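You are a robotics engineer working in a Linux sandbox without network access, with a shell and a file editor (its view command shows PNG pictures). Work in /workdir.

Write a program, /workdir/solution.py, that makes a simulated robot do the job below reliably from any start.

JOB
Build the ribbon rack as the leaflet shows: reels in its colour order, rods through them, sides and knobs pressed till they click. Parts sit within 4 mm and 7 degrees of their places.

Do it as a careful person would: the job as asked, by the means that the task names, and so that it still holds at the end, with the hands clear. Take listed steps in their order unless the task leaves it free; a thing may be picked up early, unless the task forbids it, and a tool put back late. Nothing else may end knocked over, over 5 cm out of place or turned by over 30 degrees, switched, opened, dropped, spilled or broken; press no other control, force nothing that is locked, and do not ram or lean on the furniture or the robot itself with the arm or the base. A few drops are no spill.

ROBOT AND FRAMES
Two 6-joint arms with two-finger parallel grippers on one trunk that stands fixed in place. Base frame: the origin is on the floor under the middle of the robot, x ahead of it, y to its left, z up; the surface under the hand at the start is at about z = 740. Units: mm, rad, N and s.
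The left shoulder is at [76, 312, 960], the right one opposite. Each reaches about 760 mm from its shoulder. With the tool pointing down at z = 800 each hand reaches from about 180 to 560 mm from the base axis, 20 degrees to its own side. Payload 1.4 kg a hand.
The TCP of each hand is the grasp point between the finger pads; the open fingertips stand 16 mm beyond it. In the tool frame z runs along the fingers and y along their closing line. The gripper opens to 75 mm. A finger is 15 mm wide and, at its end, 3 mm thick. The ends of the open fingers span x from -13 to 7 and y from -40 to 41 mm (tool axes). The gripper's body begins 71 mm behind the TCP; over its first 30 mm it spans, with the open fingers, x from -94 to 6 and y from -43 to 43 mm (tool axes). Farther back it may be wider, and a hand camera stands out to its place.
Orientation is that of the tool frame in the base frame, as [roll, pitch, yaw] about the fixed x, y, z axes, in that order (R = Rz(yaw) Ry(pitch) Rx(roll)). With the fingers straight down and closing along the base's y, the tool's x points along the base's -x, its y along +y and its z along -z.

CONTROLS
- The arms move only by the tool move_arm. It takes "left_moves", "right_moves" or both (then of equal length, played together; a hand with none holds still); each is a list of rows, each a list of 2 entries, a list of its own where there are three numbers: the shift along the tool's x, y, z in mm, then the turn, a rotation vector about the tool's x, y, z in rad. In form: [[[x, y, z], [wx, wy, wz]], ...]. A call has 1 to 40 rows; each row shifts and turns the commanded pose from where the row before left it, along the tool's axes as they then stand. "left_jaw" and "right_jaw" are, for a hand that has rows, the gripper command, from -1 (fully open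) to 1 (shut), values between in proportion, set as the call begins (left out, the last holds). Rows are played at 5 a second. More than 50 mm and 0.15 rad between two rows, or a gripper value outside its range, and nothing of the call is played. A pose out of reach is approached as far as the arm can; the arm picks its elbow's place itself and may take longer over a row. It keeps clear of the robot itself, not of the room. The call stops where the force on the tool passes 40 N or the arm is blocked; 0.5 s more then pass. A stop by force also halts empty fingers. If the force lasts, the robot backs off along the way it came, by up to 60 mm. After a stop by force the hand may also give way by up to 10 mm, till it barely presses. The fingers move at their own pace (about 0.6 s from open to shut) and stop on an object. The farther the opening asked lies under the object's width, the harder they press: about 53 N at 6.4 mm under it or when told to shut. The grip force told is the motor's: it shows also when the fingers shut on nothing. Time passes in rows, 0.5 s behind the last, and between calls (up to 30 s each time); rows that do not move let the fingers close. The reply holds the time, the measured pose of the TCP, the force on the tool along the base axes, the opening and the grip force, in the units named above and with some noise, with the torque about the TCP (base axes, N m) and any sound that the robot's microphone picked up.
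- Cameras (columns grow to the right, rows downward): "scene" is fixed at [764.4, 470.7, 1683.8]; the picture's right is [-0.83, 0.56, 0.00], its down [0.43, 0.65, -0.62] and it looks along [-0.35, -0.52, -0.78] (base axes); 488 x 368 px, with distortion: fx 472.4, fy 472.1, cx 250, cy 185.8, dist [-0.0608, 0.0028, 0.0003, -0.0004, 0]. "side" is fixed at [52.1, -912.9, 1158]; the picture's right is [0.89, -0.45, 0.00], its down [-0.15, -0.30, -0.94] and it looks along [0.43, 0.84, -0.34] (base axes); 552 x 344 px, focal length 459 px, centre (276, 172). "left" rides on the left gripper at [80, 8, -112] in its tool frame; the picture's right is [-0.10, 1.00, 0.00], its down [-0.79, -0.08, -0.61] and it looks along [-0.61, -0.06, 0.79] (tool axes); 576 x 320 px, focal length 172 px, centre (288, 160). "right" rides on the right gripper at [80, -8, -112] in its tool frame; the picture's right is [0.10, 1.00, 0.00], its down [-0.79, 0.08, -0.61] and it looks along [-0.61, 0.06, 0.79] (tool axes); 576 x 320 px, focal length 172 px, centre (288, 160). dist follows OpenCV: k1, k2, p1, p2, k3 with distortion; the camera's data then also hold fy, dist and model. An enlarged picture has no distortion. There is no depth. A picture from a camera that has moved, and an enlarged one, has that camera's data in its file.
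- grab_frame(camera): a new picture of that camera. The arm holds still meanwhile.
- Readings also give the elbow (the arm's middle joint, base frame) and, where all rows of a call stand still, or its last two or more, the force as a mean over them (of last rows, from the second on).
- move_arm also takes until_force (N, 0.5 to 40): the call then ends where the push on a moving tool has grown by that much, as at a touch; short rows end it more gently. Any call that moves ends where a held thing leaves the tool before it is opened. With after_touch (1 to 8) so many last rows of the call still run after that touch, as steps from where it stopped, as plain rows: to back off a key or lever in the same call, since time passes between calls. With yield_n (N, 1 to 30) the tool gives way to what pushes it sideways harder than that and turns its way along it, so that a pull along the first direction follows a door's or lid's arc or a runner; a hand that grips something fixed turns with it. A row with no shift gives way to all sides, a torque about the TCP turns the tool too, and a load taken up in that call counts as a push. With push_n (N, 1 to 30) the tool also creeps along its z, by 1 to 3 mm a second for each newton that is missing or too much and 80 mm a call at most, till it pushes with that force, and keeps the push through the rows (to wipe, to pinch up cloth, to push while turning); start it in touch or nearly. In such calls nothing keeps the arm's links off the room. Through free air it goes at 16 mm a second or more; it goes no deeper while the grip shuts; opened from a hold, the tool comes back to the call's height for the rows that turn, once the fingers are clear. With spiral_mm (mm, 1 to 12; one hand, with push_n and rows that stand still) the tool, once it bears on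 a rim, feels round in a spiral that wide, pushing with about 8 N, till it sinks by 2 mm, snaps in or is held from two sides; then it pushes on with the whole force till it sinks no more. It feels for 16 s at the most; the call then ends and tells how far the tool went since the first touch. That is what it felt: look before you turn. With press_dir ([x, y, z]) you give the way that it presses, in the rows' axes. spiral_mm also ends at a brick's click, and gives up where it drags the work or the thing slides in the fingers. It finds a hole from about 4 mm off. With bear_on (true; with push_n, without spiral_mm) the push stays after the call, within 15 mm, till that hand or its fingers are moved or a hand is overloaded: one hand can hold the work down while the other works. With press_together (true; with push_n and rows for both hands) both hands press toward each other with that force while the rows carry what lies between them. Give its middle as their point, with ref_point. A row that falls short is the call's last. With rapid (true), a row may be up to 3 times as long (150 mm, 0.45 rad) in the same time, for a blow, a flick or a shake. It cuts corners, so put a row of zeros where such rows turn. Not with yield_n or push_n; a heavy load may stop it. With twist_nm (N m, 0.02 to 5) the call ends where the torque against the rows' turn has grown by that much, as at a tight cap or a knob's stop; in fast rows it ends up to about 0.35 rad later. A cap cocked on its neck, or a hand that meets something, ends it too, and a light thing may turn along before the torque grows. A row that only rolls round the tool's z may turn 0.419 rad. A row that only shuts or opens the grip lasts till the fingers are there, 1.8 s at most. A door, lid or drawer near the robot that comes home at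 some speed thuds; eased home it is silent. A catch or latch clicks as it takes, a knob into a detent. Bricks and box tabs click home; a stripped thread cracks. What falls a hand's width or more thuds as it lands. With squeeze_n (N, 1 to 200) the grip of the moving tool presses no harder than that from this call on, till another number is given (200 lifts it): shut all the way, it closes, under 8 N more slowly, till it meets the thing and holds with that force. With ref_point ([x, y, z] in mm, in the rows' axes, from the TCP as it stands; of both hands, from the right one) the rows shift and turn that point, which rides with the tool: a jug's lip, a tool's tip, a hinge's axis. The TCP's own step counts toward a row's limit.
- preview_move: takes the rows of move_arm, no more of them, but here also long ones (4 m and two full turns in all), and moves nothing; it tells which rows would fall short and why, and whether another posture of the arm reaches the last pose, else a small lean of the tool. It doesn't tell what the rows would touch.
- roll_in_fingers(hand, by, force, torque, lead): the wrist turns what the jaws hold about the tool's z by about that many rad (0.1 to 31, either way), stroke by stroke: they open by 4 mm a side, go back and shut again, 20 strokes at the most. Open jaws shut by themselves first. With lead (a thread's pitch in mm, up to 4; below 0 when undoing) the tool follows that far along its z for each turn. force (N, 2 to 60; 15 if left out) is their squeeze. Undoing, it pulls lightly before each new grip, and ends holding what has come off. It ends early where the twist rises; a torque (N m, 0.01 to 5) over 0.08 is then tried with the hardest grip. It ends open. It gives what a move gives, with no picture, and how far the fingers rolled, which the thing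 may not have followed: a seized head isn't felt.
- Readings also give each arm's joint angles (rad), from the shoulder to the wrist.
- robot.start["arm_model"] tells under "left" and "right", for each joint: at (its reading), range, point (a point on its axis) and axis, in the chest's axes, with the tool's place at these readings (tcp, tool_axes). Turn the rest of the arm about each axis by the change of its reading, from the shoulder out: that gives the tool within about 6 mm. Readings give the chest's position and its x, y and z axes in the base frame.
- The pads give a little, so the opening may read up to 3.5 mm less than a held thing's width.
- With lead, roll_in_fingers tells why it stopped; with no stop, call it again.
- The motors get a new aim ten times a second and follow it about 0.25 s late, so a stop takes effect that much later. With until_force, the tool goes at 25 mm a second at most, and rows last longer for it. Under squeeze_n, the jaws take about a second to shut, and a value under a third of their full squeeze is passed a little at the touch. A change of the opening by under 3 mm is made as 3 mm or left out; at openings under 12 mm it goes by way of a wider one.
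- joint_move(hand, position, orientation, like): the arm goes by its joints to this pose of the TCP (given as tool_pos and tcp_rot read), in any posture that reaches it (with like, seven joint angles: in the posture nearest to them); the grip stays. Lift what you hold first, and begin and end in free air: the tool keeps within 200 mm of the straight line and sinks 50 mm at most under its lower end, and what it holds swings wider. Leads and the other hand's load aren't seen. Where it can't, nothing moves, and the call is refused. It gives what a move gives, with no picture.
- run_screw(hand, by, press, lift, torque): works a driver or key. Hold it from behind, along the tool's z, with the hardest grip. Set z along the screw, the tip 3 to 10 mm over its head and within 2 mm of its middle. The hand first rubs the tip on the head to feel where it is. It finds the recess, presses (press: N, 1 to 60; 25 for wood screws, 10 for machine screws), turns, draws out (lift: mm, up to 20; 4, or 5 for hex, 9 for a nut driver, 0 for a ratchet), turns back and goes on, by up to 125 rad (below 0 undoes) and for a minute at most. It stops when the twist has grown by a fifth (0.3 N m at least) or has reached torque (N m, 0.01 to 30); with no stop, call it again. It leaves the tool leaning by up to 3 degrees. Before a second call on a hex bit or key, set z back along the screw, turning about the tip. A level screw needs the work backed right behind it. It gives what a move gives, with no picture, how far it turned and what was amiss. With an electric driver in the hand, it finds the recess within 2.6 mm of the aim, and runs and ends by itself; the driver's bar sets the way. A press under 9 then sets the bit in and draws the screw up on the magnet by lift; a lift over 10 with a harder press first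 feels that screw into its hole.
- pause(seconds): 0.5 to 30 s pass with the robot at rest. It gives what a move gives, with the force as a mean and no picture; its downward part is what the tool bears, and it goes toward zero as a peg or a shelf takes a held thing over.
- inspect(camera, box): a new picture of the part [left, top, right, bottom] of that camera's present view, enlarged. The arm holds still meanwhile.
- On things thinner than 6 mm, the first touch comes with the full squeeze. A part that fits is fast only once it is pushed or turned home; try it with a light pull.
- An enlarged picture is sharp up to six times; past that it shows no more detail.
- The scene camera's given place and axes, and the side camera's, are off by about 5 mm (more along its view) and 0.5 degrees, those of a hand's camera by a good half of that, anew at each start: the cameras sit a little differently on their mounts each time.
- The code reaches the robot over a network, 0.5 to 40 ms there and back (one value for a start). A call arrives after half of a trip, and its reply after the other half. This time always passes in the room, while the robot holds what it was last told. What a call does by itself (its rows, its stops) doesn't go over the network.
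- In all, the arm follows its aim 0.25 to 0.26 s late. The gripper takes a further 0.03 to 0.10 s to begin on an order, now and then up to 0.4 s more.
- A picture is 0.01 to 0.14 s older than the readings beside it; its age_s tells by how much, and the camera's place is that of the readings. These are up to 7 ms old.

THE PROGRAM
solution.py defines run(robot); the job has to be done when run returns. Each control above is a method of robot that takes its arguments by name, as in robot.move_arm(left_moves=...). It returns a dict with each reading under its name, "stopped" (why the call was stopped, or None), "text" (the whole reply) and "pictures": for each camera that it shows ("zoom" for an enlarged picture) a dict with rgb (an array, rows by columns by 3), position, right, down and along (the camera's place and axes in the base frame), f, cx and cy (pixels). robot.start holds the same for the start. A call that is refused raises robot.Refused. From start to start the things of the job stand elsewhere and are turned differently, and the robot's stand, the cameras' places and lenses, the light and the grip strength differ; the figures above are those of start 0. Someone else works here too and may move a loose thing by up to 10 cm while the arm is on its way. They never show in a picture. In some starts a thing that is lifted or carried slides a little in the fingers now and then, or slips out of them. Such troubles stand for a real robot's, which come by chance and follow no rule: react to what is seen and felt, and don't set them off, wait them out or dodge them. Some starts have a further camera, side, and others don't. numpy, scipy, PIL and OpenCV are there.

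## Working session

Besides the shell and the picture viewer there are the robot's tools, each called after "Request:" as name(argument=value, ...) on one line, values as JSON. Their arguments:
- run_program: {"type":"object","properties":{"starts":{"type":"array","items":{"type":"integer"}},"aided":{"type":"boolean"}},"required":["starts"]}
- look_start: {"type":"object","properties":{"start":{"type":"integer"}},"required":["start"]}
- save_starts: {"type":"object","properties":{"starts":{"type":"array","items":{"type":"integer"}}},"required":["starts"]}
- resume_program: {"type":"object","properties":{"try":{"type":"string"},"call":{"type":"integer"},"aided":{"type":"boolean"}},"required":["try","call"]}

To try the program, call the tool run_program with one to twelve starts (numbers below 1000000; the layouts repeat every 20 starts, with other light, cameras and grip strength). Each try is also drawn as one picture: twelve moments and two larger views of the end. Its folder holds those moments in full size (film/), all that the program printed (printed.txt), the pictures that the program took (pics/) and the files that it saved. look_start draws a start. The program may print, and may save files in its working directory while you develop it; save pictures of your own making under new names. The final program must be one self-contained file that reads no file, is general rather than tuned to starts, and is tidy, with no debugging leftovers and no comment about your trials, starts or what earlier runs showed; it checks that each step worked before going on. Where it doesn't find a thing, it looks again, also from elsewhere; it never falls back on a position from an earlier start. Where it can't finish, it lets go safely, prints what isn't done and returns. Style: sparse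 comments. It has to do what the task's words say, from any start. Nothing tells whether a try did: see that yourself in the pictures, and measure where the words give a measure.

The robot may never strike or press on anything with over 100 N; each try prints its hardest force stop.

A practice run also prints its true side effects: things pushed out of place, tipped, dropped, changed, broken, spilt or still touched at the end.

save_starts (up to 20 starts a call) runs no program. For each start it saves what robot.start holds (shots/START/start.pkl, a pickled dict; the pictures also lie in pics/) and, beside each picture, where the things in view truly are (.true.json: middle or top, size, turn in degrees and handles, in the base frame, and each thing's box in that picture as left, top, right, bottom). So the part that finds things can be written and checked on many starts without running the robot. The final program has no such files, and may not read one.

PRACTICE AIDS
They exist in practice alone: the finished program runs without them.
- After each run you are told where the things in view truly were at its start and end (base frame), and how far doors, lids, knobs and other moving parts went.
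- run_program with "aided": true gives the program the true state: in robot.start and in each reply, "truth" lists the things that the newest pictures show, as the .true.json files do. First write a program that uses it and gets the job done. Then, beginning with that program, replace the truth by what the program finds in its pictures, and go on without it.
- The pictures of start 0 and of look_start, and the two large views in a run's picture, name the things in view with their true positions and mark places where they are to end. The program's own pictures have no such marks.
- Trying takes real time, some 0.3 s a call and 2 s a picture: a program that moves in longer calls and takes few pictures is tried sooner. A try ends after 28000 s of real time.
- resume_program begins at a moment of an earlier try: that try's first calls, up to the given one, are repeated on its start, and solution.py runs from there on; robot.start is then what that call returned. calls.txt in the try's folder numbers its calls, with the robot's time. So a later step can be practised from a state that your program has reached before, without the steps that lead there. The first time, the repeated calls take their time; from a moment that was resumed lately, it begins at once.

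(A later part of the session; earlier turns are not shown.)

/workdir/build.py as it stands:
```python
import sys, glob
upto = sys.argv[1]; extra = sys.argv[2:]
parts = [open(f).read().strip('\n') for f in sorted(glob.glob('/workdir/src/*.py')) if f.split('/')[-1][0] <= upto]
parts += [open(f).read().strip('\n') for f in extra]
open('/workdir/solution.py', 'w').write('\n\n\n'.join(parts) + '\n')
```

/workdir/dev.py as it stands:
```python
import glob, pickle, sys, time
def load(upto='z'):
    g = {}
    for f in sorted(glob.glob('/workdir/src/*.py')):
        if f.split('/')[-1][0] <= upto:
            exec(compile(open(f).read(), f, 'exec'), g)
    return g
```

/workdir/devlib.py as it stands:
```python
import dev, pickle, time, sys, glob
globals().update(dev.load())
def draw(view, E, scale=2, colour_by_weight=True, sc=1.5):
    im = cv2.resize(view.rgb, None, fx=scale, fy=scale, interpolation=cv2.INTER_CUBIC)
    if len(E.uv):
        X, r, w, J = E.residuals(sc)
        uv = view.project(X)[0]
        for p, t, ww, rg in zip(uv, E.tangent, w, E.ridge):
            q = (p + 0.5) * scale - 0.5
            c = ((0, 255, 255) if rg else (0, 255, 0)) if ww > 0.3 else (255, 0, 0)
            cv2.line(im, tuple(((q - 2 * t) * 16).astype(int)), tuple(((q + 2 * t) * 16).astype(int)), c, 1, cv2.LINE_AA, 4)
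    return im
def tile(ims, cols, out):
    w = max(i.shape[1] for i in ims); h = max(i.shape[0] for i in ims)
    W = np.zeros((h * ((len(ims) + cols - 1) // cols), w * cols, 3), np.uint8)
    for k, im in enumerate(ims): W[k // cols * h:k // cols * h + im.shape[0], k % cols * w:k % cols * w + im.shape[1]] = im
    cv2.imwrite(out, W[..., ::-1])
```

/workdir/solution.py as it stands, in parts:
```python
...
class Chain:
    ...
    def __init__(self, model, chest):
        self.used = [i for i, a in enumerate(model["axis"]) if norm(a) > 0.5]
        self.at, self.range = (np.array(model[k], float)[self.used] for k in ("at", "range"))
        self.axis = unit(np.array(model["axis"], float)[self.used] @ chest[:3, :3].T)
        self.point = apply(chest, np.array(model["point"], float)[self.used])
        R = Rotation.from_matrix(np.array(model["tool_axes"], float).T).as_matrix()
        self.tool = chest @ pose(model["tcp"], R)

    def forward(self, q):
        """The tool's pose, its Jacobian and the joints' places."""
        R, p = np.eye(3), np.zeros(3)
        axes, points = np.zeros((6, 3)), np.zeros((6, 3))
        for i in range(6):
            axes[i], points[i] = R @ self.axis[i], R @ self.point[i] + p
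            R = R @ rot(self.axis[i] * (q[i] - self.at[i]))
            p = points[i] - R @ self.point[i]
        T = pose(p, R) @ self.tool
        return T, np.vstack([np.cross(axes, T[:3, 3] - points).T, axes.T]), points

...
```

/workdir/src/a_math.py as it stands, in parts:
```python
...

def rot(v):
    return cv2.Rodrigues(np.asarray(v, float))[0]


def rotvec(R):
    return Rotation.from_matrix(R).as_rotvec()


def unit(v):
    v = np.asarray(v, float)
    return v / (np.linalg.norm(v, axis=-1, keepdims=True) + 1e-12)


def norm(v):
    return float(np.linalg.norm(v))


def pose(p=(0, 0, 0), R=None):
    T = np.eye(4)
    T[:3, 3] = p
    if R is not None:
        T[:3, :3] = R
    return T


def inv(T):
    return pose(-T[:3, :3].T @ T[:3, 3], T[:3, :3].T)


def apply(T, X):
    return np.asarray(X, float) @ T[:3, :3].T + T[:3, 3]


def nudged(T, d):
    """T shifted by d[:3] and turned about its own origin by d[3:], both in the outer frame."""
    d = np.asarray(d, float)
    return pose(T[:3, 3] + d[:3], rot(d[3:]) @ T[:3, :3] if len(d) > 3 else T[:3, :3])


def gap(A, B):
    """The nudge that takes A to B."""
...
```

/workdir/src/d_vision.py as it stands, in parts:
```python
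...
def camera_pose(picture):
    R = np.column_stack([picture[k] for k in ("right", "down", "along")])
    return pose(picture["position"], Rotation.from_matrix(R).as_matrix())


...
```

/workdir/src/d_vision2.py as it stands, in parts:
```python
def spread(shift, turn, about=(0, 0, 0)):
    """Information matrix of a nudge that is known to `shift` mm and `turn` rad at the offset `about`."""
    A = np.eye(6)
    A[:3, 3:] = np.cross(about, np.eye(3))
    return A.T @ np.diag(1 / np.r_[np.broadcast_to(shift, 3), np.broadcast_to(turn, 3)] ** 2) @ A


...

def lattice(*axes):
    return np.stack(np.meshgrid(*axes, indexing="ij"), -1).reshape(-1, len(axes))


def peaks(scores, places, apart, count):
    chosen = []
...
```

View /workdir/v/a.png

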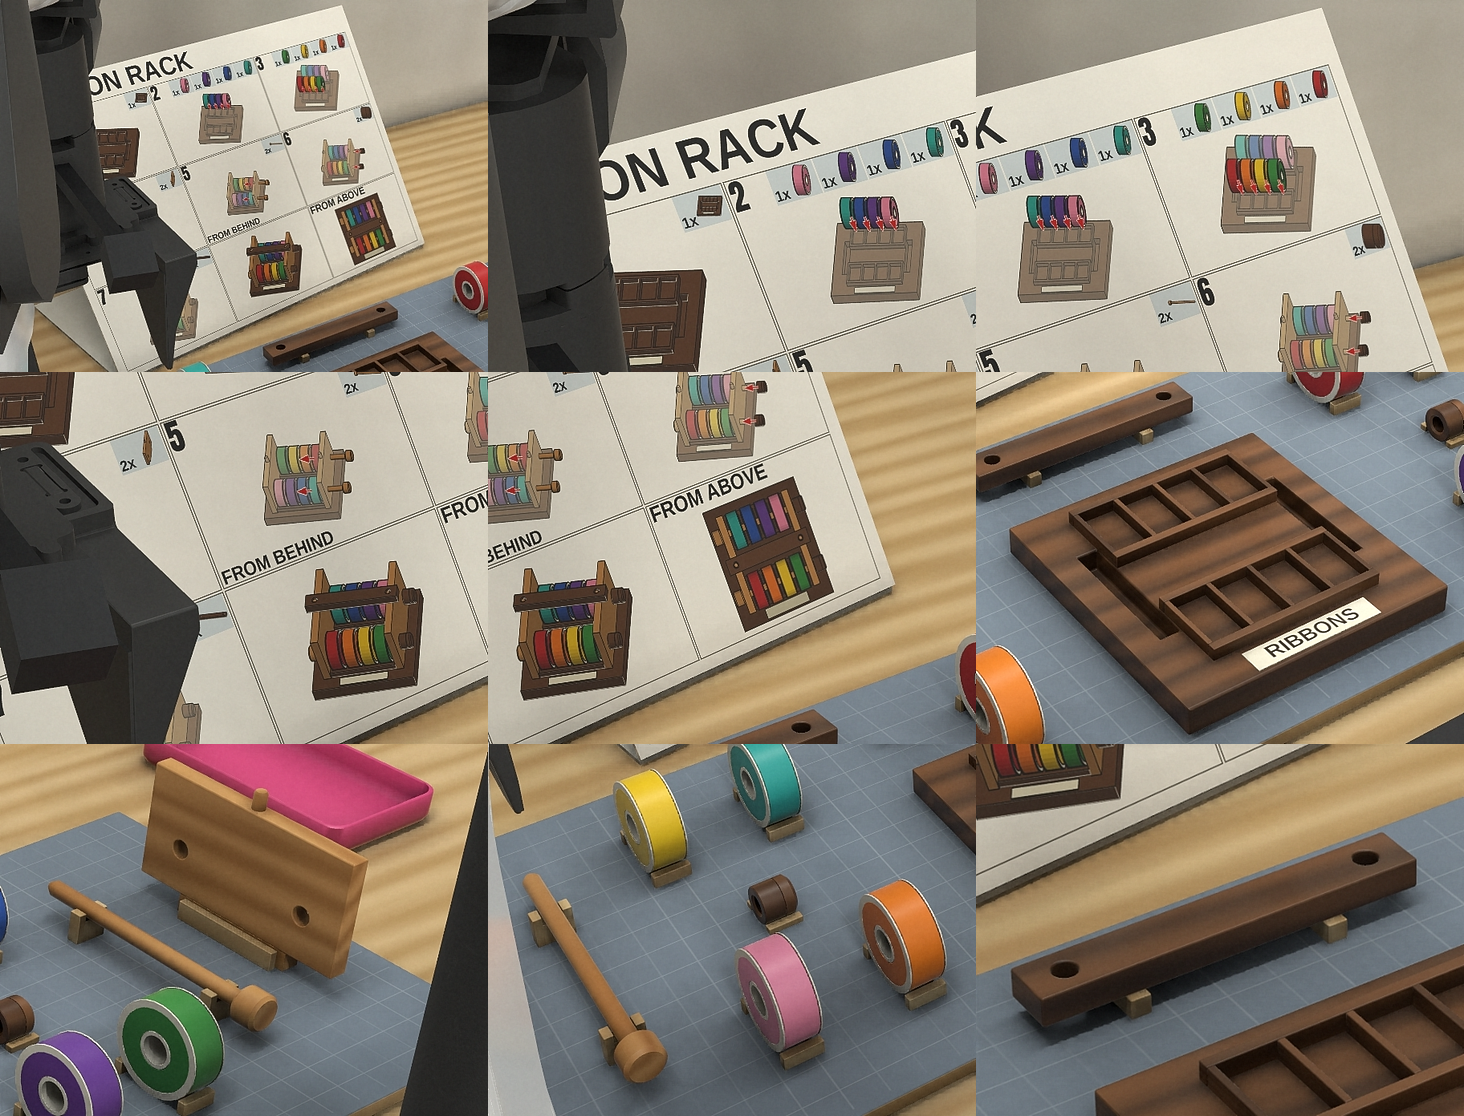

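```bash
cd /workdir
python3 - <<'EOF'
import re
s=open('/workdir/src/a_math.py').read()
s=s[:s.index('def rot(v)')]+'''def rot(v):
    v = np.asarray(v, float)
    return cv2.Rodrigues(v)[0] if v.ndim == 1 else Rotation.from_rotvec(v).as_matrix()


def rotvec(R):
    return Rotation.from_matrix(R).as_rotvec()


def unit(v):
    v = np.asarray(v, float)
    return v / (np.linalg.norm(v, axis=-1, keepdims=True) + 1e-12)


def norm(v):
    return float(np.linalg.norm(v))


def pose(p=(0, 0, 0), R=np.eye(3)):
    T = np.zeros(np.broadcast_shapes(np.shape(p)[:-1], np.shape(R)[:-2]) + (4, 4))
    T[..., :3, :3], T[..., :3, 3], T[..., 3, 3] = R, p, 1
    return T


def turn(axis, degrees):
    return pose(R=rot(np.multiply.outer(np.radians(degrees), axis)))


def inv(T):
    return np.linalg.inv(T)


def apply(T, X):
    return np.asarray(X, float) @ T[:3, :3].T + T[:3, 3]


def nudged(T, d):
    """T shifted by d[:3] and turned about its own origin by d[3:], both in the outer frame."""
    d = np.asarray(d, float)
    return pose(T[..., :3, 3] + d[..., :3], rot(d[..., 3:]) @ T[..., :3, :3] if d.shape[-1] > 3 else T[..., :3, :3])


def gap(A, B):
    """The nudge that takes A to B."""
    return np.concatenate([B[..., :3, 3] - A[..., :3, 3], rotvec(B[..., :3, :3] @ A[..., :3, :3].swapaxes(-1, -2))], -1)


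def lever(offset):
    """Turns a nudge about one point into the same nudge about the point `offset` farther."""
    A = np.eye(6)
    A[:3, 3:] = np.cross(offset, np.eye(3))
    return A


def swing(a, b):
    """The least rotation that takes direction a to direction b."""
    c = np.cross(unit(a), unit(b))
    return rot(unit(c) * np.arctan2(norm(c), unit(a) @ unit(b)))


def lattice(*axes):
    return np.stack(np.meshgrid(*axes, indexing="ij"), -1).reshape(-1, len(axes))
'''
open('/workdir/src/a_math.py','w').write(s)
s=open('/workdir/src/d_vision2.py').read()
s=s.replace('''    A = np.eye(6)
    A[:3, 3:] = np.cross(about, np.eye(3))
''','''    A = lever(about)
''').replace('''def lattice(*axes):
    return np.stack(np.meshgrid(*axes, indexing="ij"), -1).reshape(-1, len(axes))


''','')
open('/workdir/src/d_vision2.py','w').write(s)
EOF
cat > src/e_chain.py <<'EOF'
class Chain:
    """An arm's kinematics, for one posture or a stack of them."""

    def __init__(self, model, chest):
        self.used = [i for i, a in enumerate(model["axis"]) if norm(a) > 0.5]
        self.at, self.range = (np.array(model[k], float)[self.used] for k in ("at", "range"))
        self.axis = unit(np.array(model["axis"], float)[self.used] @ chest[:3, :3].T)
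        self.point = apply(chest, np.array(model["point"], float)[self.used])
        self.cross = np.cross(np.eye(3), self.axis[:, None])
        R = Rotation.from_matrix(np.array(model["tool_axes"], float).T).as_matrix()
        self.tool = chest @ pose(model["tcp"], R)

    def forward(self, q):
        """The tool's pose, its Jacobian and the joints' places."""
        a = (q - self.at)[..., None, None]
        turns = np.eye(3) + np.sin(a) * self.cross + (1 - np.cos(a)) * (self.cross @ self.cross)
        R, p = np.eye(3), np.zeros(3)
        axes, points = np.zeros((2,) + q.shape + (3,))
        for i in range(6):
            axes[..., i, :], points[..., i, :] = R @ self.axis[i], R @ self.point[i] + p
            R = R @ turns[..., i, :, :]
            p = points[..., i, :] - R @ self.point[i]
        T = pose(p, R) @ self.tool
        J = np.concatenate([np.cross(axes, T[..., None, :3, 3] - points), axes], -1)
        return T, J.swapaxes(-1, -2), points

    def bent(self, T):
        """A half-bent posture that faces T."""
        a, b = self.point[3] - self.point[0], T[..., :3, 3] - self.point[0]
        bearing = np.arctan2(a[0] * b[..., 1] - a[1] * b[..., 0], a[0] * b[..., 0] + a[1] * b[..., 1])
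        q = np.zeros(bearing.shape + (6,)) + (0, 0.7, 1.5, 0.6, np.pi / 2, 0)
        q[..., 0] = self.at[0] + bearing * self.axis[0, 2]
        return q

    def inverse(self, T, q=None):
        """Joint angles for T, from the posture q on, and whether they reach it."""
        q = self.bent(T) if q is None else np.broadcast_to(q, T.shape[:-2] + (6,))
        scale = np.array([1, 1, 1, 250, 250, 250.0])
        for _ in range(25):
            now, J, _ = self.forward(q)
            e, Jt = gap(now, T) * scale, J.swapaxes(-1, -2) * scale
            miss = np.linalg.norm(e, axis=-1)
            if miss.max() < 0.02:
                break
            damping = (1 + 20 * miss)[..., None, None] * np.eye(6)
            step = np.linalg.solve(Jt @ Jt.swapaxes(-1, -2) + damping, Jt @ e[..., None])[..., 0]
            q = np.clip(q + step / np.maximum(1, np.abs(step).max(-1, keepdims=True) / 0.6), *self.range.T)
        return q, miss < 0.5

    def weight(self, q):
        """Roughly the torque of the arm's own weight on each joint."""
        T, J, points = self.forward(q)
        hand = T[..., :3, 3] - 130 * T[..., :3, 2] - 44 * T[..., :3, 0]
        torque = np.zeros(q.shape)
        for last, mass, at in ((2, 1.4, points[..., 1:3, :].mean(-2)), (3, 1.0, points[..., 2:4, :].mean(-2)),
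                               (4, 0.5, points[..., 3, :]), (6, 1.0, hand)):
            torque[..., :last] -= 0.0098 * mass * np.cross(J[..., 3:, :].swapaxes(-1, -2), at[..., None, :] - points)[..., :last, 2]
        return torque
EOF
cat > x3.py <<'EOF'
import pickle
DOWN = np.diag([-1., 1, -1])
def rp(r, h): return pose(r[h + "_tool_pos"], Rotation.from_euler("xyz", r[h + "_tcp_rot"]).as_matrix())
def run(robot):
    h = "right"; log = []
    ch = Chain(robot.start["arm_model"][h], pose((0, 0, 960)))
    S = dict(qc=None)
    def rd(r): return ch.inverse(rp(r, h), np.array(r[h + "_joint angles"])[ch.used])[0]
    def play(qs, tag, **kw):
        T = ch.forward(np.vstack([S["qc"], qs]))[0]; D = inv(T[:-1]) @ T[1:]
        r = robot.move_arm(**{h + "_moves": [[d[:3, 3].tolist(), rotvec(d[:3, :3]).tolist()] for d in D]}, **kw)
        S["qc"] = np.array(qs[-1]); log.append((tag, S["qc"].copy(), rd(r), r["t"], r[h + "_wrist_force"], r[h + "_moment"]))
        return r
    T = pose((400, -200, 900), DOWN)
    r = robot.joint_move(hand=h, position=T[:3, 3].tolist(), orientation=Rotation.from_matrix(T[:3, :3]).as_euler("xyz").tolist())
    print(r["text"])
    S["qc"] = ch.inverse(T)[0]; log.append(("jm", S["qc"].copy(), rd(r), r["t"], r[h + "_wrist_force"], r[h + "_moment"]))
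    play([S["qc"]], "still"); play([S["qc"]] * 10, "still")
    for sgn in (1, -1, 1):
        for k in range(8): play([S["qc"] + sgn * .01], "big")
        for k in range(8): play([S["qc"] + sgn * .001], "tiny")
        play([S["qc"]] * 10, "still")
        for k in range(4): play([S["qc"] + sgn * .003], "small")
        play([S["qc"] + sgn * .02 * k for k in range(1, 5)], "fast")
        play([S["qc"]], "still")
        for k in range(4): play([S["qc"] + sgn * .002], "small")
    pickle.dump((robot.start["arm_model"], log), open("x3.pkl", "wb"))
EOF
python3 build.py e x3.py; python3 - <<'EOF'
from devlib import *
st=pickle.load(open('shots/0/start.pkl','rb'))
ch=Chain(st['arm_model']['right'],pose((0,0,960)))
T=pose(lattice(np.arange(250,700,50.),np.arange(-500,100,50.),[800.]),np.diag([-1.,1,-1]))
t=time.time(); q,ok=ch.inverse(T); print(time.time()-t,len(T),ok.sum()); t=time.time(); print(ch.inverse(T[30]),time.time()-t, ch.weight(q[30]))
print(ok.reshape(9,12).astype(int))
EOF
```

```text
0.012967109680175781 108 68
(array([0.29102009, 0.50114191, 1.95293075, 0.68751851, 1.57085094,
       0.29090833]), np.True_) 0.0006823539733886719 [ 0.00000000e+00  7.93390770e+00  3.95467107e+00 -1.80385448e-04
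  1.89643759e-05  5.70937882e-09]
[[1 1 1 1 1 1 1 1 1 1 1 1]
 [1 1 1 1 1 1 1 1 1 1 1 1]
 [1 1 1 1 1 1 1 1 1 1 1 1]
 [1 1 1 1 1 1 1 1 1 1 1 1]
 [1 1 1 1 1 1 1 1 1 1 1 0]
 [1 1 1 1 1 1 1 1 1 0 0 0]
 [0 0 0 0 0 0 0 0 0 0 0 0]
 [0 0 0 0 0 0 0 0 0 0 0 0]
 [0 0 0 0 0 0 0 0 0 0 0 0]]
```

Request:
run_program(starts=[0,1], aided=true)

```text
start 0: the program ran to its end; ended at 71 s after 84 calls; force stops 0; side effects: none; picture: runs/007_start0/film.png
truly, at the start (base frame, mm): rod middle [433.0, 165.0, 769.0], turned -90.0 degrees; rod middle [433.0, -445.0, 769.0], turned -90.0 degrees; red ribbon reel middle [513.0, -305.0, 777.0], turned 180.0 degrees; orange ribbon reel middle [353.0, 25.0, 777.0], turned 180.0 degrees; yellow ribbon reel middle [513.0, 95.0, 777.0], turned 180.0 degrees; green ribbon reel middle [353.0, -375.0, 777.0], turned 180.0 degrees; teal ribbon reel middle [513.0, 25.0, 777.0], turned 180.0 degrees; blue ribbon reel middle [513.0, -375.0, 777.0], turned 180.0 degrees; purple ribbon reel middle [353.0, -305.0, 777.0], turned 180.0 degrees; pink ribbon reel middle [353.0, 95.0, 777.0], turned 180.0 degrees; top rail middle [543.0, -140.0, 764.0], turned -90.0 degrees; rack side middle [433.0, 235.0, 798.0], turned -90.0 degrees; rod knob middle [433.0, 60.0, 761.0], turned 0.0 degrees; rack side middle [433.0, -515.0, 798.0], turned -90.0 degrees; rod knob middle [433.0, -340.0, 761.0], turned 0.0 degrees; rack base middle [394.0, -140.0, 763.0], turned -90.0 degrees
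truly, at the end (base frame, mm): rod middle [433.0, 165.0, 769.0], turned -90.0 degrees; rod middle [433.0, -445.0, 769.0], turned -90.0 degrees; red ribbon reel middle [513.0, -305.0, 777.0], turned 180.0 degrees; orange ribbon reel middle [353.0, 25.0, 777.0], turned 180.0 degrees; yellow ribbon reel middle [513.0, 95.0, 777.0], turned 180.0 degrees; green ribbon reel middle [353.0, -375.0, 777.0], turned 180.0 degrees; teal ribbon reel middle [513.0, 25.0, 777.0], turned 180.0 degrees; blue ribbon reel middle [513.0, -375.0, 777.0], turned 180.0 degrees; purple ribbon reel middle [353.0, -305.0, 777.0], turned 180.0 degrees; pink ribbon reel middle [353.0, 95.0, 777.0], turned 180.0 degrees; top rail middle [543.0, -140.0, 764.0], turned -90.0 degrees; rack side middle [433.0, 235.0, 798.0], turned -90.0 degrees; rod knob middle [433.0, 60.0, 761.0], turned 0.0 degrees; rack side middle [433.0, -515.0, 798.0], turned -90.0 degrees; rod knob middle [433.0, -340.0, 761.0], turned 0.0 degrees; rack base middle [394.0, -140.0, 763.0], turned -90.0 degrees
t: 1.2
left_tool_pos: [246.2, 479.5, 1023.1]
left_tcp_rot: [3.133, -0.007, -3.131]
left_wrist_force: [-0.6, -0.4, -0.2]
left_moment: [0.02, -0.02, 0.01]
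left_opening: 75.1
left_grip_force: 0.2
left_joint angles: [-0.656, 0.089, 0.0, 1.562, 1.491, 1.583, -0.646]
left_elbow: [94.1, 326.1, 1223.0]
right_tool_pos: [387.4, -201.7, 901.7]
right_tcp_rot: [-3.14, -0.035, -3.088]
right_wrist_force: [-7.7, -2.0, -1.4]
right_moment: [-0.02, 0.12, 0.09]
right_opening: 75.1
right_grip_force: 0.0
right_joint angles: [0.264, 0.499, 0.0, 1.518, 1.161, 1.566, 0.208]
right_elbow: [201.2, -262.1, 1191.8]
chest position: [-0.1, -0.1, 960.2]
chest axes: [[1.0, 0.0001, 0.0], [-0.0001, 1.0, 0.0], [0.0, 0.0, 1.0]]

start 1: the program ran to its end; ended at 70 s after 84 calls; force stops 0; side effects: none; picture: runs/007_start1/film.png
truly, at the start (base frame, mm): rod middle [433.0, 165.0, 769.0], turned -90.0 degrees; rod middle [433.0, -445.0, 769.0], turned -90.0 degrees; red ribbon reel middle [513.0, -305.0, 777.0], turned 180.0 degrees; orange ribbon reel middle [353.0, 25.0, 777.0], turned 180.0 degrees; yellow ribbon reel middle [513.0, 95.0, 777.0], turned 180.0 degrees; green ribbon reel middle [353.0, -375.0, 777.0], turned 180.0 degrees; teal ribbon reel middle [513.0, 25.0, 777.0], turned 180.0 degrees; blue ribbon reel middle [513.0, -375.0, 777.0], turned 180.0 degrees; purple ribbon reel middle [353.0, -305.0, 777.0], turned 180.0 degrees; pink ribbon reel middle [353.0, 95.0, 777.0], turned 180.0 degrees; top rail middle [543.0, -140.0, 764.0], turned -90.0 degrees; rack side middle [433.0, 235.0, 798.0], turned -90.0 degrees; rod knob middle [433.0, 60.0, 761.0], turned 0.0 degrees; rack side middle [433.0, -515.0, 798.0], turned -90.0 degrees; rod knob middle [433.0, -340.0, 761.0], turned 0.0 degrees; rack base middle [394.0, -140.0, 763.0], turned -90.0 degrees
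truly, at the end (base frame, mm): rod middle [433.0, 165.0, 769.0], turned -90.0 degrees; rod middle [433.0, -445.0, 769.0], turned -90.0 degrees; red ribbon reel middle [513.0, -305.0, 777.0], turned 180.0 degrees; orange ribbon reel middle [353.0, 25.0, 777.0], turned 180.0 degrees; yellow ribbon reel middle [513.0, 95.0, 777.0], turned 180.0 degrees; green ribbon reel middle [353.0, -375.0, 777.0], turned 180.0 degrees; teal ribbon reel middle [513.0, 25.0, 777.0], turned 180.0 degrees; blue ribbon reel middle [513.0, -375.0, 777.0], turned 180.0 degrees; purple ribbon reel middle [353.0, -305.0, 777.0], turned 180.0 degrees; pink ribbon reel middle [353.0, 95.0, 777.0], turned 180.0 degrees; top rail middle [543.0, -140.0, 764.0], turned -90.0 degrees; rack side middle [433.0, 235.0, 798.0], turned -90.0 degrees; rod knob middle [433.0, 60.0, 761.0], turned 0.0 degrees; rack side middle [433.0, -515.0, 798.0], turned -90.0 degrees; rod knob middle [433.0, -340.0, 761.0], turned 0.0 degrees; rack base middle [394.0, -140.0, 763.0], turned -90.0 degrees
t: 1.2
left_tool_pos: [298.0, 155.9, 992.5]
left_tcp_rot: [3.135, 0.014, 3.126]
left_wrist_force: [0.4, -0.3, -0.3]
left_moment: [0.01, -0.01, -0.03]
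left_opening: 75.0
left_grip_force: 0.1
left_joint angles: [0.48, 0.162, 0.0, 1.597, 1.372, 1.583, 0.464]
left_elbow: [116.0, 270.9, 1220.2]
right_tool_pos: [390.1, -202.1, 902.4]
right_tcp_rot: [-3.14, -0.019, -3.084]
right_wrist_force: [-9.5, -1.7, -0.7]
right_moment: [-0.04, 0.09, 0.05]
right_opening: 75.0
right_grip_force: 0.0
right_joint angles: [0.262, 0.492, 0.0, 1.522, 1.147, 1.569, 0.204]
right_elbow: [199.9, -263.0, 1193.1]
chest position: [-0.1, 0.0, 960.1]
chest axes: [[1.0, 0.0001, 0.0], [-0.0001, 1.0, 0.0001], [0.0, -0.0001, 1.0]]
```

```bash
cd /workdir && python3 - <<'EOF'
import pickle, numpy as np
np.set_printoptions(suppress=True, linewidth=200, precision=1, floatmode='fixed')
m,log=pickle.load(open('runs/007_start0/x3.pkl','rb'))
p=None
for tag,qc,q,t,F,M in log[:58]:
    print('%-5s'%tag,'%5.1f'%t,'lag',' '.join('%6.1f'%v for v in (qc-q)*1e3),' dq',' '.join('%5.1f'%v for v in ((q-p)*1e3 if p is not None else [])))
    p=q
EOF
```

```text
jm      1.2 lag   -7.5   14.7  -22.3  -27.0    5.7   46.2  dq 
still   2.0 lag   -7.4   13.7  -20.5  -22.7    5.6   13.3  dq  -0.1   1.1  -1.8  -4.3   0.1  32.9
still   4.5 lag   -7.1   14.7  -21.2  -21.1    5.2   12.6  dq  -0.4  -1.0   0.7  -1.6   0.5   0.6
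big     5.2 lag    0.5   23.5  -10.2  -13.3   13.9   16.2  dq   2.4   1.2  -0.9   2.2   1.3   6.4
big     5.9 lag    6.0   27.3   -1.5   -3.3   19.2   10.8  dq   4.5   6.2   1.3   0.1   4.7  15.5
big     6.8 lag    4.8   26.4    8.9    3.3   16.6   15.6  dq  11.2  11.0  -0.5   3.4  12.6   5.1
big     7.5 lag    7.1   20.2   17.5   10.3   17.4   16.2  dq   7.7  16.2   1.5   2.9   9.2   9.4
big     8.2 lag    9.3   22.0   20.3   19.9   18.3   13.6  dq   7.8   8.2   7.2   0.4   9.0  12.6
big     8.9 lag   10.8   22.0   16.6   21.0   18.9   17.8  dq   8.5   9.9  13.6   8.9   9.4   5.9
big     9.7 lag    8.2   25.1   10.7   26.5   14.9   15.8  dq  12.6   7.0  16.0   4.5  14.0  12.0
big    10.4 lag   10.5   25.4    9.6   27.2   19.2   17.2  dq   7.7   9.7  11.1   9.3   5.7   8.6
tiny   11.1 lag   10.5   25.6    4.8   26.8   18.8   17.6  dq   1.0   0.7   5.8   1.4   1.4   0.7
tiny   11.8 lag   10.8   25.7    5.7   25.3   15.8   17.9  dq   0.7   1.0   0.1   2.5   4.0   0.7
tiny   12.6 lag   11.3   26.6    6.3   26.4   15.9   18.4  dq   0.5   0.1   0.4  -0.1   0.9   0.5
tiny   13.3 lag    8.7   26.4    4.6   26.4   12.8   15.8  dq   3.6   1.2   2.8   1.0   4.1   3.5
tiny   14.0 lag    8.2   28.2    2.5   27.2   13.8   15.5  dq   1.5  -0.8   3.0   0.1   0.0   1.4
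tiny   14.7 lag    9.1   29.6    3.0   28.4   14.8   16.4  dq   0.1  -0.3   0.6  -0.2  -0.0   0.1
tiny   15.5 lag    6.3   29.5    0.3   29.5   12.8   13.7  dq   3.8   1.1   3.7  -0.1   3.0   3.7
tiny   16.2 lag    6.7   29.9    1.7   30.1   12.0   14.1  dq   0.6   0.6  -0.4   0.4   1.8   0.6
still  18.7 lag    6.6   29.2    1.2   29.4   12.7   14.2  dq   0.1   0.7   0.5   0.7  -0.7  -0.1
small  19.4 lag    9.7   27.2    4.4   29.9   16.0   17.7  dq  -0.1   5.0  -0.2   2.4  -0.3  -0.5
small  20.2 lag    9.8   21.0    8.5   26.4   17.2   18.5  dq   3.0   9.2  -1.1   6.6   1.8   2.1
small  20.9 lag    8.4   24.5    5.6   28.1   18.1   17.5  dq   4.4  -0.5   5.9   1.3   2.1   4.0
small  21.6 lag    9.5   28.6    2.4   32.4   17.9   16.7  dq   1.9  -1.1   6.2  -1.3   3.2   3.8
fast   22.9 lag    7.8   28.6    2.4   32.3   24.3   17.1  dq  81.7  80.0  80.0  80.1  73.6  79.6
still  23.7 lag    7.6   28.6    1.2   30.2   19.3   13.8  dq   0.2   0.1   1.2   2.1   4.9   3.3
small  24.4 lag    6.2   27.2   -0.1   29.2   15.7   11.3  dq   3.4   3.4   3.3   3.0   5.6   4.6
small  25.1 lag    4.8   27.6    3.1   29.0   17.0   10.3  dq   3.4   1.6  -1.1   2.2   0.7   3.0
small  25.8 lag    6.5   30.9   -1.5   32.9   16.3   12.1  dq   0.3  -1.3   6.6  -1.8   2.7   0.2
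small  26.6 lag    2.9   28.0   -0.5   29.6   14.6    9.9  dq   5.6   4.8   1.0   5.3   3.7   4.2
big    27.3 lag   -3.0   17.5   -9.3   17.9    3.2   -1.0  dq  -4.1   0.6  -1.2   1.6   1.4   0.9
big    28.0 lag   -8.8    7.0  -16.1    6.0   -4.7   -8.6  dq  -4.2   0.5  -3.2   1.9  -2.1  -2.4
big    28.7 lag  -13.9   -1.1  -19.2   -2.7  -14.6  -18.5  dq  -4.9  -1.9  -6.9  -1.3  -0.1  -0.1
big    29.5 lag   -8.9  -10.6  -20.6  -11.9  -17.8  -16.3  dq -15.0  -0.5  -8.6  -0.8  -6.7 -12.3
big    30.2 lag   -8.6  -19.9  -22.9  -20.9  -15.2  -15.8  dq -10.3  -0.6  -7.7  -0.9 -12.6 -10.5
big    30.9 lag   -7.4  -30.6  -18.8  -25.0  -16.8  -17.8  dq -11.2   0.6 -14.1  -6.0  -8.4  -8.1
big    31.8 lag   -9.3  -34.6  -13.4  -26.2  -17.5  -14.2  dq  -8.2  -5.9 -15.4  -8.7  -9.3 -13.6
big    32.6 lag   -9.5  -32.0  -19.7  -23.6  -17.0  -13.5  dq  -9.7 -12.7  -3.7 -12.6 -10.5 -10.7
tiny   33.3 lag   -9.1  -30.9  -14.9  -23.1  -15.3  -12.0  dq  -1.5  -2.0  -5.8  -1.5  -2.7  -2.5
tiny   34.0 lag  -10.5  -30.3  -17.1  -22.6  -17.2  -12.8  dq   0.5  -1.6   1.2  -1.5   0.9  -0.2
tiny   34.7 lag   -9.7  -31.0  -17.4  -21.8  -15.7  -15.0  dq  -1.8  -0.3  -0.7  -1.8  -2.5   1.3
tiny   35.5 lag  -10.9  -30.9  -19.2  -20.4  -16.2  -14.5  dq   0.2  -1.1   0.8  -2.5  -0.5  -1.5
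tiny   36.2 lag  -11.0  -32.2  -19.8  -21.4  -17.5  -14.7  dq  -0.9   0.2  -0.4   0.1   0.3  -0.9
tiny   36.9 lag  -10.8  -33.2  -18.9  -23.4  -17.1  -14.5  dq  -1.2   0.1  -1.9   1.0  -1.4  -1.2
tiny   37.6 lag  -11.5  -27.2  -21.3  -13.3  -14.9  -13.9  dq  -0.3  -7.1   1.4 -11.1  -3.2  -1.6
tiny   38.4 lag  -10.6  -28.0  -22.1  -13.7  -14.7  -13.1  dq  -1.8  -0.1  -0.2  -0.6  -1.2  -1.8
still  40.9 lag  -10.1  -28.1  -20.1  -14.7  -15.2  -12.7  dq  -0.6   0.1  -2.0   0.9   0.6  -0.4
small  41.6 lag  -11.3  -29.5  -21.6  -17.9  -16.1  -16.0  dq  -1.8  -1.6  -1.5   0.2  -2.2   0.4
small  42.3 lag   -9.9  -30.2  -24.1  -16.0  -16.1  -14.3  dq  -4.4  -2.3  -0.5  -4.9  -2.9  -4.7
small  43.1 lag  -10.9  -32.4  -23.5  -18.0  -16.3  -12.7  dq  -2.1  -0.8  -3.6  -1.0  -2.8  -4.6
small  43.8 lag  -10.8  -31.9  -25.3  -17.6  -17.4  -11.4  dq  -3.1  -3.5  -1.3  -3.4  -1.9  -4.3
fast   45.1 lag  -11.2  -25.9  -25.2  -20.9  -20.9  -20.9  dq -79.6 -86.1 -80.1 -76.7 -76.6 -70.5
still  45.8 lag  -10.8  -25.4  -23.5  -19.4  -16.1  -16.5  dq  -0.4  -0.5  -1.7  -1.5  -4.8  -4.4
small  46.6 lag  -11.7  -26.6  -24.5  -17.4  -16.9  -14.5  dq  -1.1  -0.8  -1.0  -3.9  -1.2  -4.0
small  47.3 lag  -12.7  -27.2  -26.7  -15.4  -15.4  -13.6  dq  -0.9  -1.4   0.2  -4.0  -3.5  -2.9
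small  48.0 lag  -10.7  -27.2  -27.5  -14.7  -14.9  -15.7  dq  -4.0  -2.0  -1.2  -2.7  -2.5   0.0
small  48.7 lag   -9.9  -30.1  -22.7  -18.8  -14.8  -17.9  dq  -2.9   0.9  -6.8   2.2  -2.1   0.2
big    49.5 lag   -2.8  -18.7  -15.0   -8.3   -5.6   -9.8  dq   3.0  -1.5   2.3  -0.6   0.8   2.0
```

```bash
cd /workdir && cat > plot.py <<'EOF'
import cv2, numpy as np
def panel(series, w=480, h=260, title=''):
    im = np.full((h, w, 3), 255, np.uint8)
    X = np.concatenate([s[0] for s in series]); Y = np.concatenate([s[1] for s in series])
    x0, x1, y0, y1 = X.min(), X.max() + 1e-9, Y.min(), Y.max() + 1e-9
    f = lambda x, y: (int(40 + (x - x0) / (x1 - x0) * (w - 50)), int(h - 20 - (y - y0) / (y1 - y0) * (h - 40)))
    if y0 < 0 < y1: cv2.line(im, f(x0, 0), f(x1, 0), (200, 200, 200))
    for k, (x, y) in enumerate(series):
        c = [(200, 0, 0), (0, 0, 200), (0, 150, 0), (200, 0, 200), (0, 160, 160), (90, 90, 90)][k % 6]
        P = [f(a, b) for a, b in zip(x, y)]
        for a, b in zip(P, P[1:]): cv2.line(im, a, b, c, 1, cv2.LINE_AA)
        for a in P: cv2.circle(im, a, 2, c, -1)
    for t, p in (('%.3g' % y1, (0, 22)), ('%.3g' % y0, (0, h - 20)), ('%.3g' % x0, (35, h - 4)), ('%.3g' % x1, (w - 50, h - 4)), (title, (w // 3, 14))):
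        cv2.putText(im, t, p, 0, .42, (0, 0, 0), 1, cv2.LINE_AA)
    return im
EOF
python3 - <<'EOF'
from devlib import *; from plot import *
ims=[]
for s in (0,1):
  m,log=pickle.load(open(f'runs/007_start{s}/x3.pkl','rb'))
  qc=np.array([l[1] for l in log]); q=np.array([l[2] for l in log])
  for j in range(6): ims.append(panel([(q[a:b,j]*1e3,(qc-q)[a:b,j]*1e3) for a,b in ((2,30),(29,57),(56,84))],400,220,f's{s} J{j+1}'))
tile(ims,3,'v/a.png')
EOF
```

```text
(no output)
```

View /workdir/v/a.png

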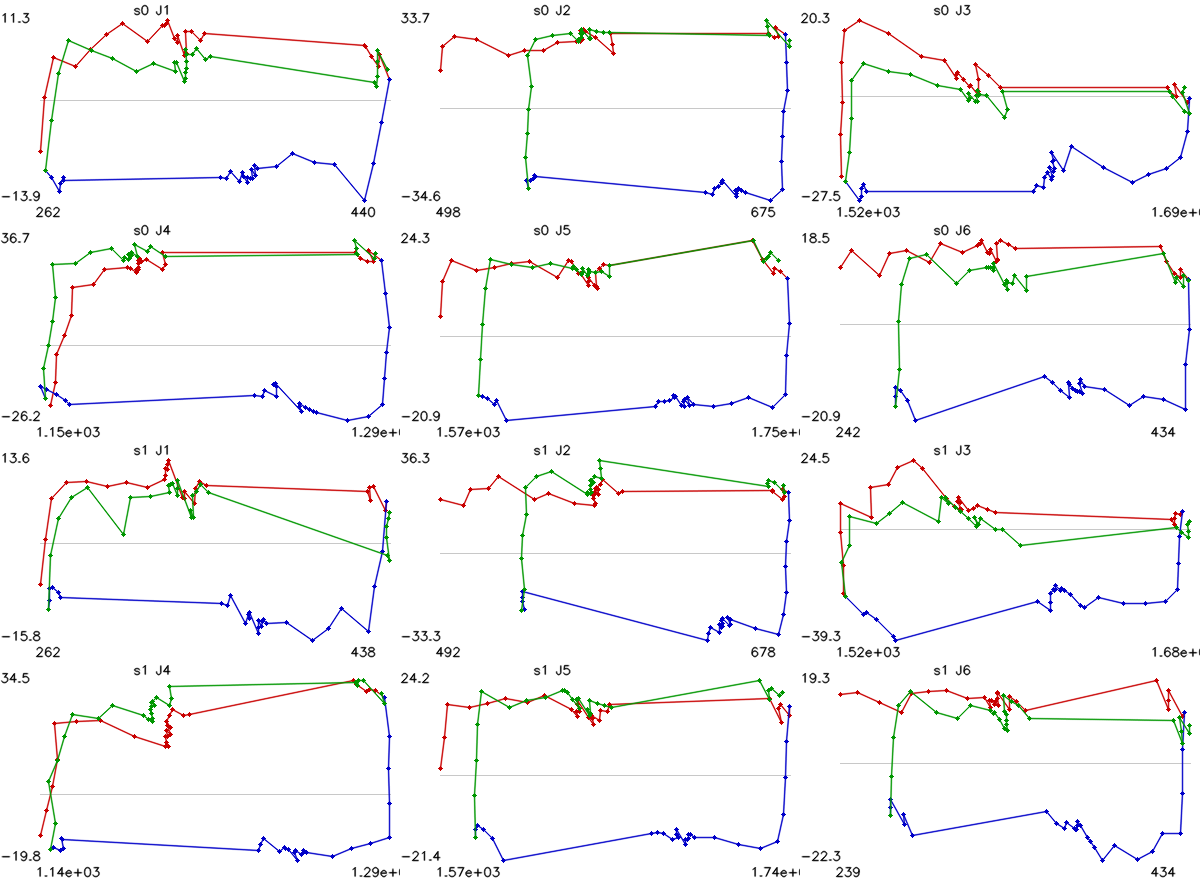

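```bash
cd /workdir && python3 - <<'EOF'
from devlib import *; from plot import *
np.set_printoptions(suppress=True, linewidth=200, precision=2)
ims=[]
for s in (0,1):
  m,log=pickle.load(open(f'runs/007_start{s}/x3.pkl','rb'))
  ch=Chain(m['right'],pose((0,0,960)))
  qc=np.array([l[1] for l in log]); q=np.array([l[2] for l in log]); W=np.array([np.r_[np.array(l[4])/1000,l[5]] for l in log])
  J=ch.forward(q)[1]; tau=-np.einsum('nij,ni->nj',J,W); lag=qc-q
  for j in range(6):
    A=np.c_[lag[:,j],np.ones(len(q))]; k=np.linalg.lstsq(A,tau[:,j],rcond=None)[0]
    print(s,j,k,(tau[:,j]-A@k).std())
    if s==0: ims.append(panel([(np.arange(len(q)),lag[:,j]*1e3),(np.arange(len(q)),(tau[:,j]-k[1])/k[0]*1e3)],640,260,f's{s} J{j+1}'))
tile(ims,2,'v/a.png')
EOF
```

```text
0 0 [33.09  0.09] 0.1781279158477002
0 1 [26.56 -0.12] 0.39670641041289956
0 2 [19.83  0.03] 0.7055618408263433
0 3 [-12.1   0. ] 0.6053189875241711
0 4 [-5.9 -0. ] 0.09732582204247016
0 5 [9.91 0.01] 0.06254328323474787
1 0 [36.01  0.07] 0.18126462303487176
1 1 [31.43 -0.17] 0.44118756609049553
1 2 [26.69  0.06] 0.6909163251682747
1 3 [-8.2  -0.07] 0.5763683614234079
1 4 [-7.76  0.01] 0.09845901560057438
1 5 [9.6  0.01] 0.06436940465078793
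```

View /workdir/v/a.png

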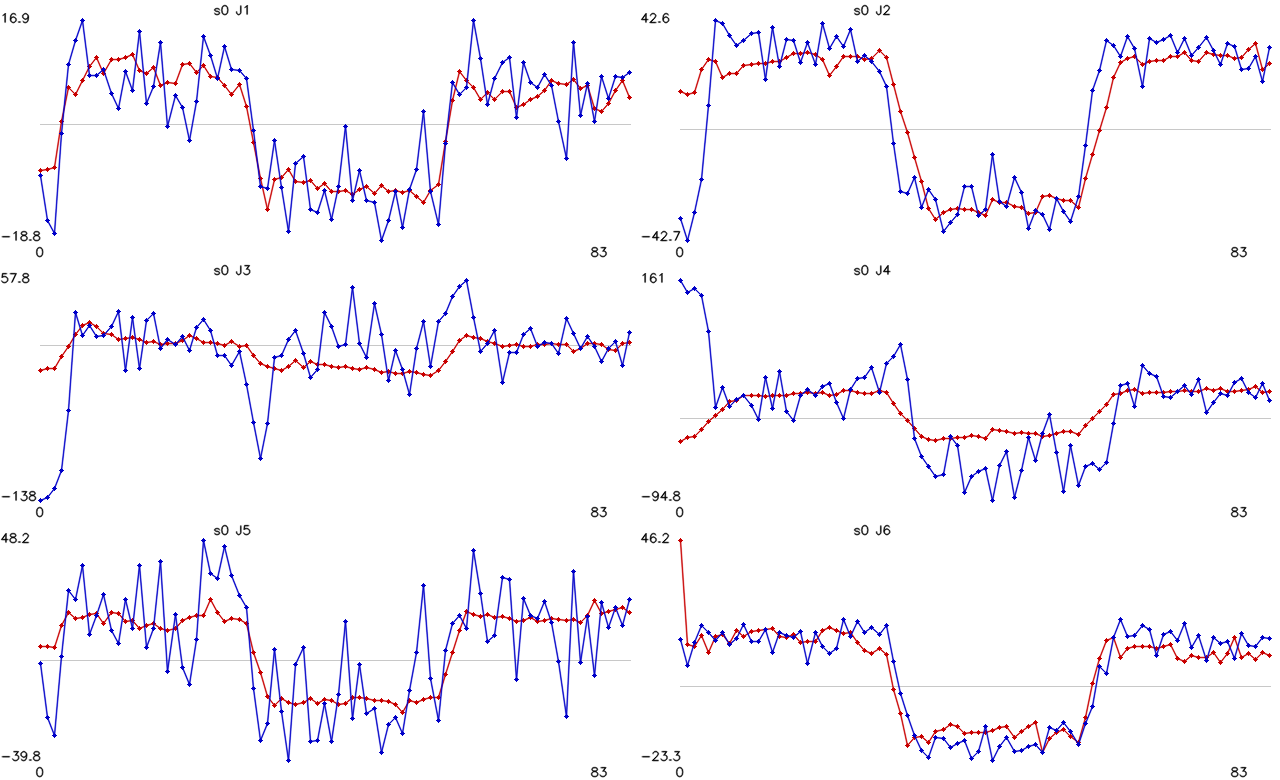

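```bash
cd /workdir && python3 - <<'EOF'
from devlib import *
np.set_printoptions(suppress=True, linewidth=200, precision=2)
def rp(r, h): return pose(r[h + "_tool_pos"], Rotation.from_euler("xyz", r[h + "_tcp_rot"]).as_matrix())
for run in ('006_start0','005_start8'):
  start,K,log=pickle.load(open(f'runs/{run}/x1.pkl','rb'))
  ch=Chain(start['arm_model']['right'],pose((0,0,960)))
  D=[];M=[]
  for tag,h,T,r,g in log:
    if h!='right': continue
    q=np.array(r[h+'_joint angles'])[ch.used]
    D.append(gap(ch.forward(q)[0],rp(r,h))*[1,1,1,1e3,1e3,1e3])
    m=inv(rp(r,h))@camera_pose(g['pictures'][h]); M.append(m)
  D=np.array(D); print(D.mean(0),D.std(0)); M=np.array(M); d=gap(M[0],M)*[1,1,1,1e3,1e3,1e3]; print(d.std(0), M[0][:3,3])
print(g['pictures'][h]['position'],g['pictures'][h]['right'])
EOF
```

```text
[ 0.04 -0.04 -0.01  0.04 -0.15  0.21] [0.29 0.21 0.29 0.91 1.35 1.  ]
[0.32 0.41 0.27 1.3  1.31 1.84] [  79.49   -7.85 -111.82]
[ 0.09  0.05 -0.02  0.19  0.22 -0.13] [0.24 0.27 0.27 0.88 0.99 1.03]
[0.24 0.45 0.16 1.06 0.76 0.85] [  80.8    -7.7  -111.52]
[341.8 174.4 979.5] [0.12 0.99 0.08]
```

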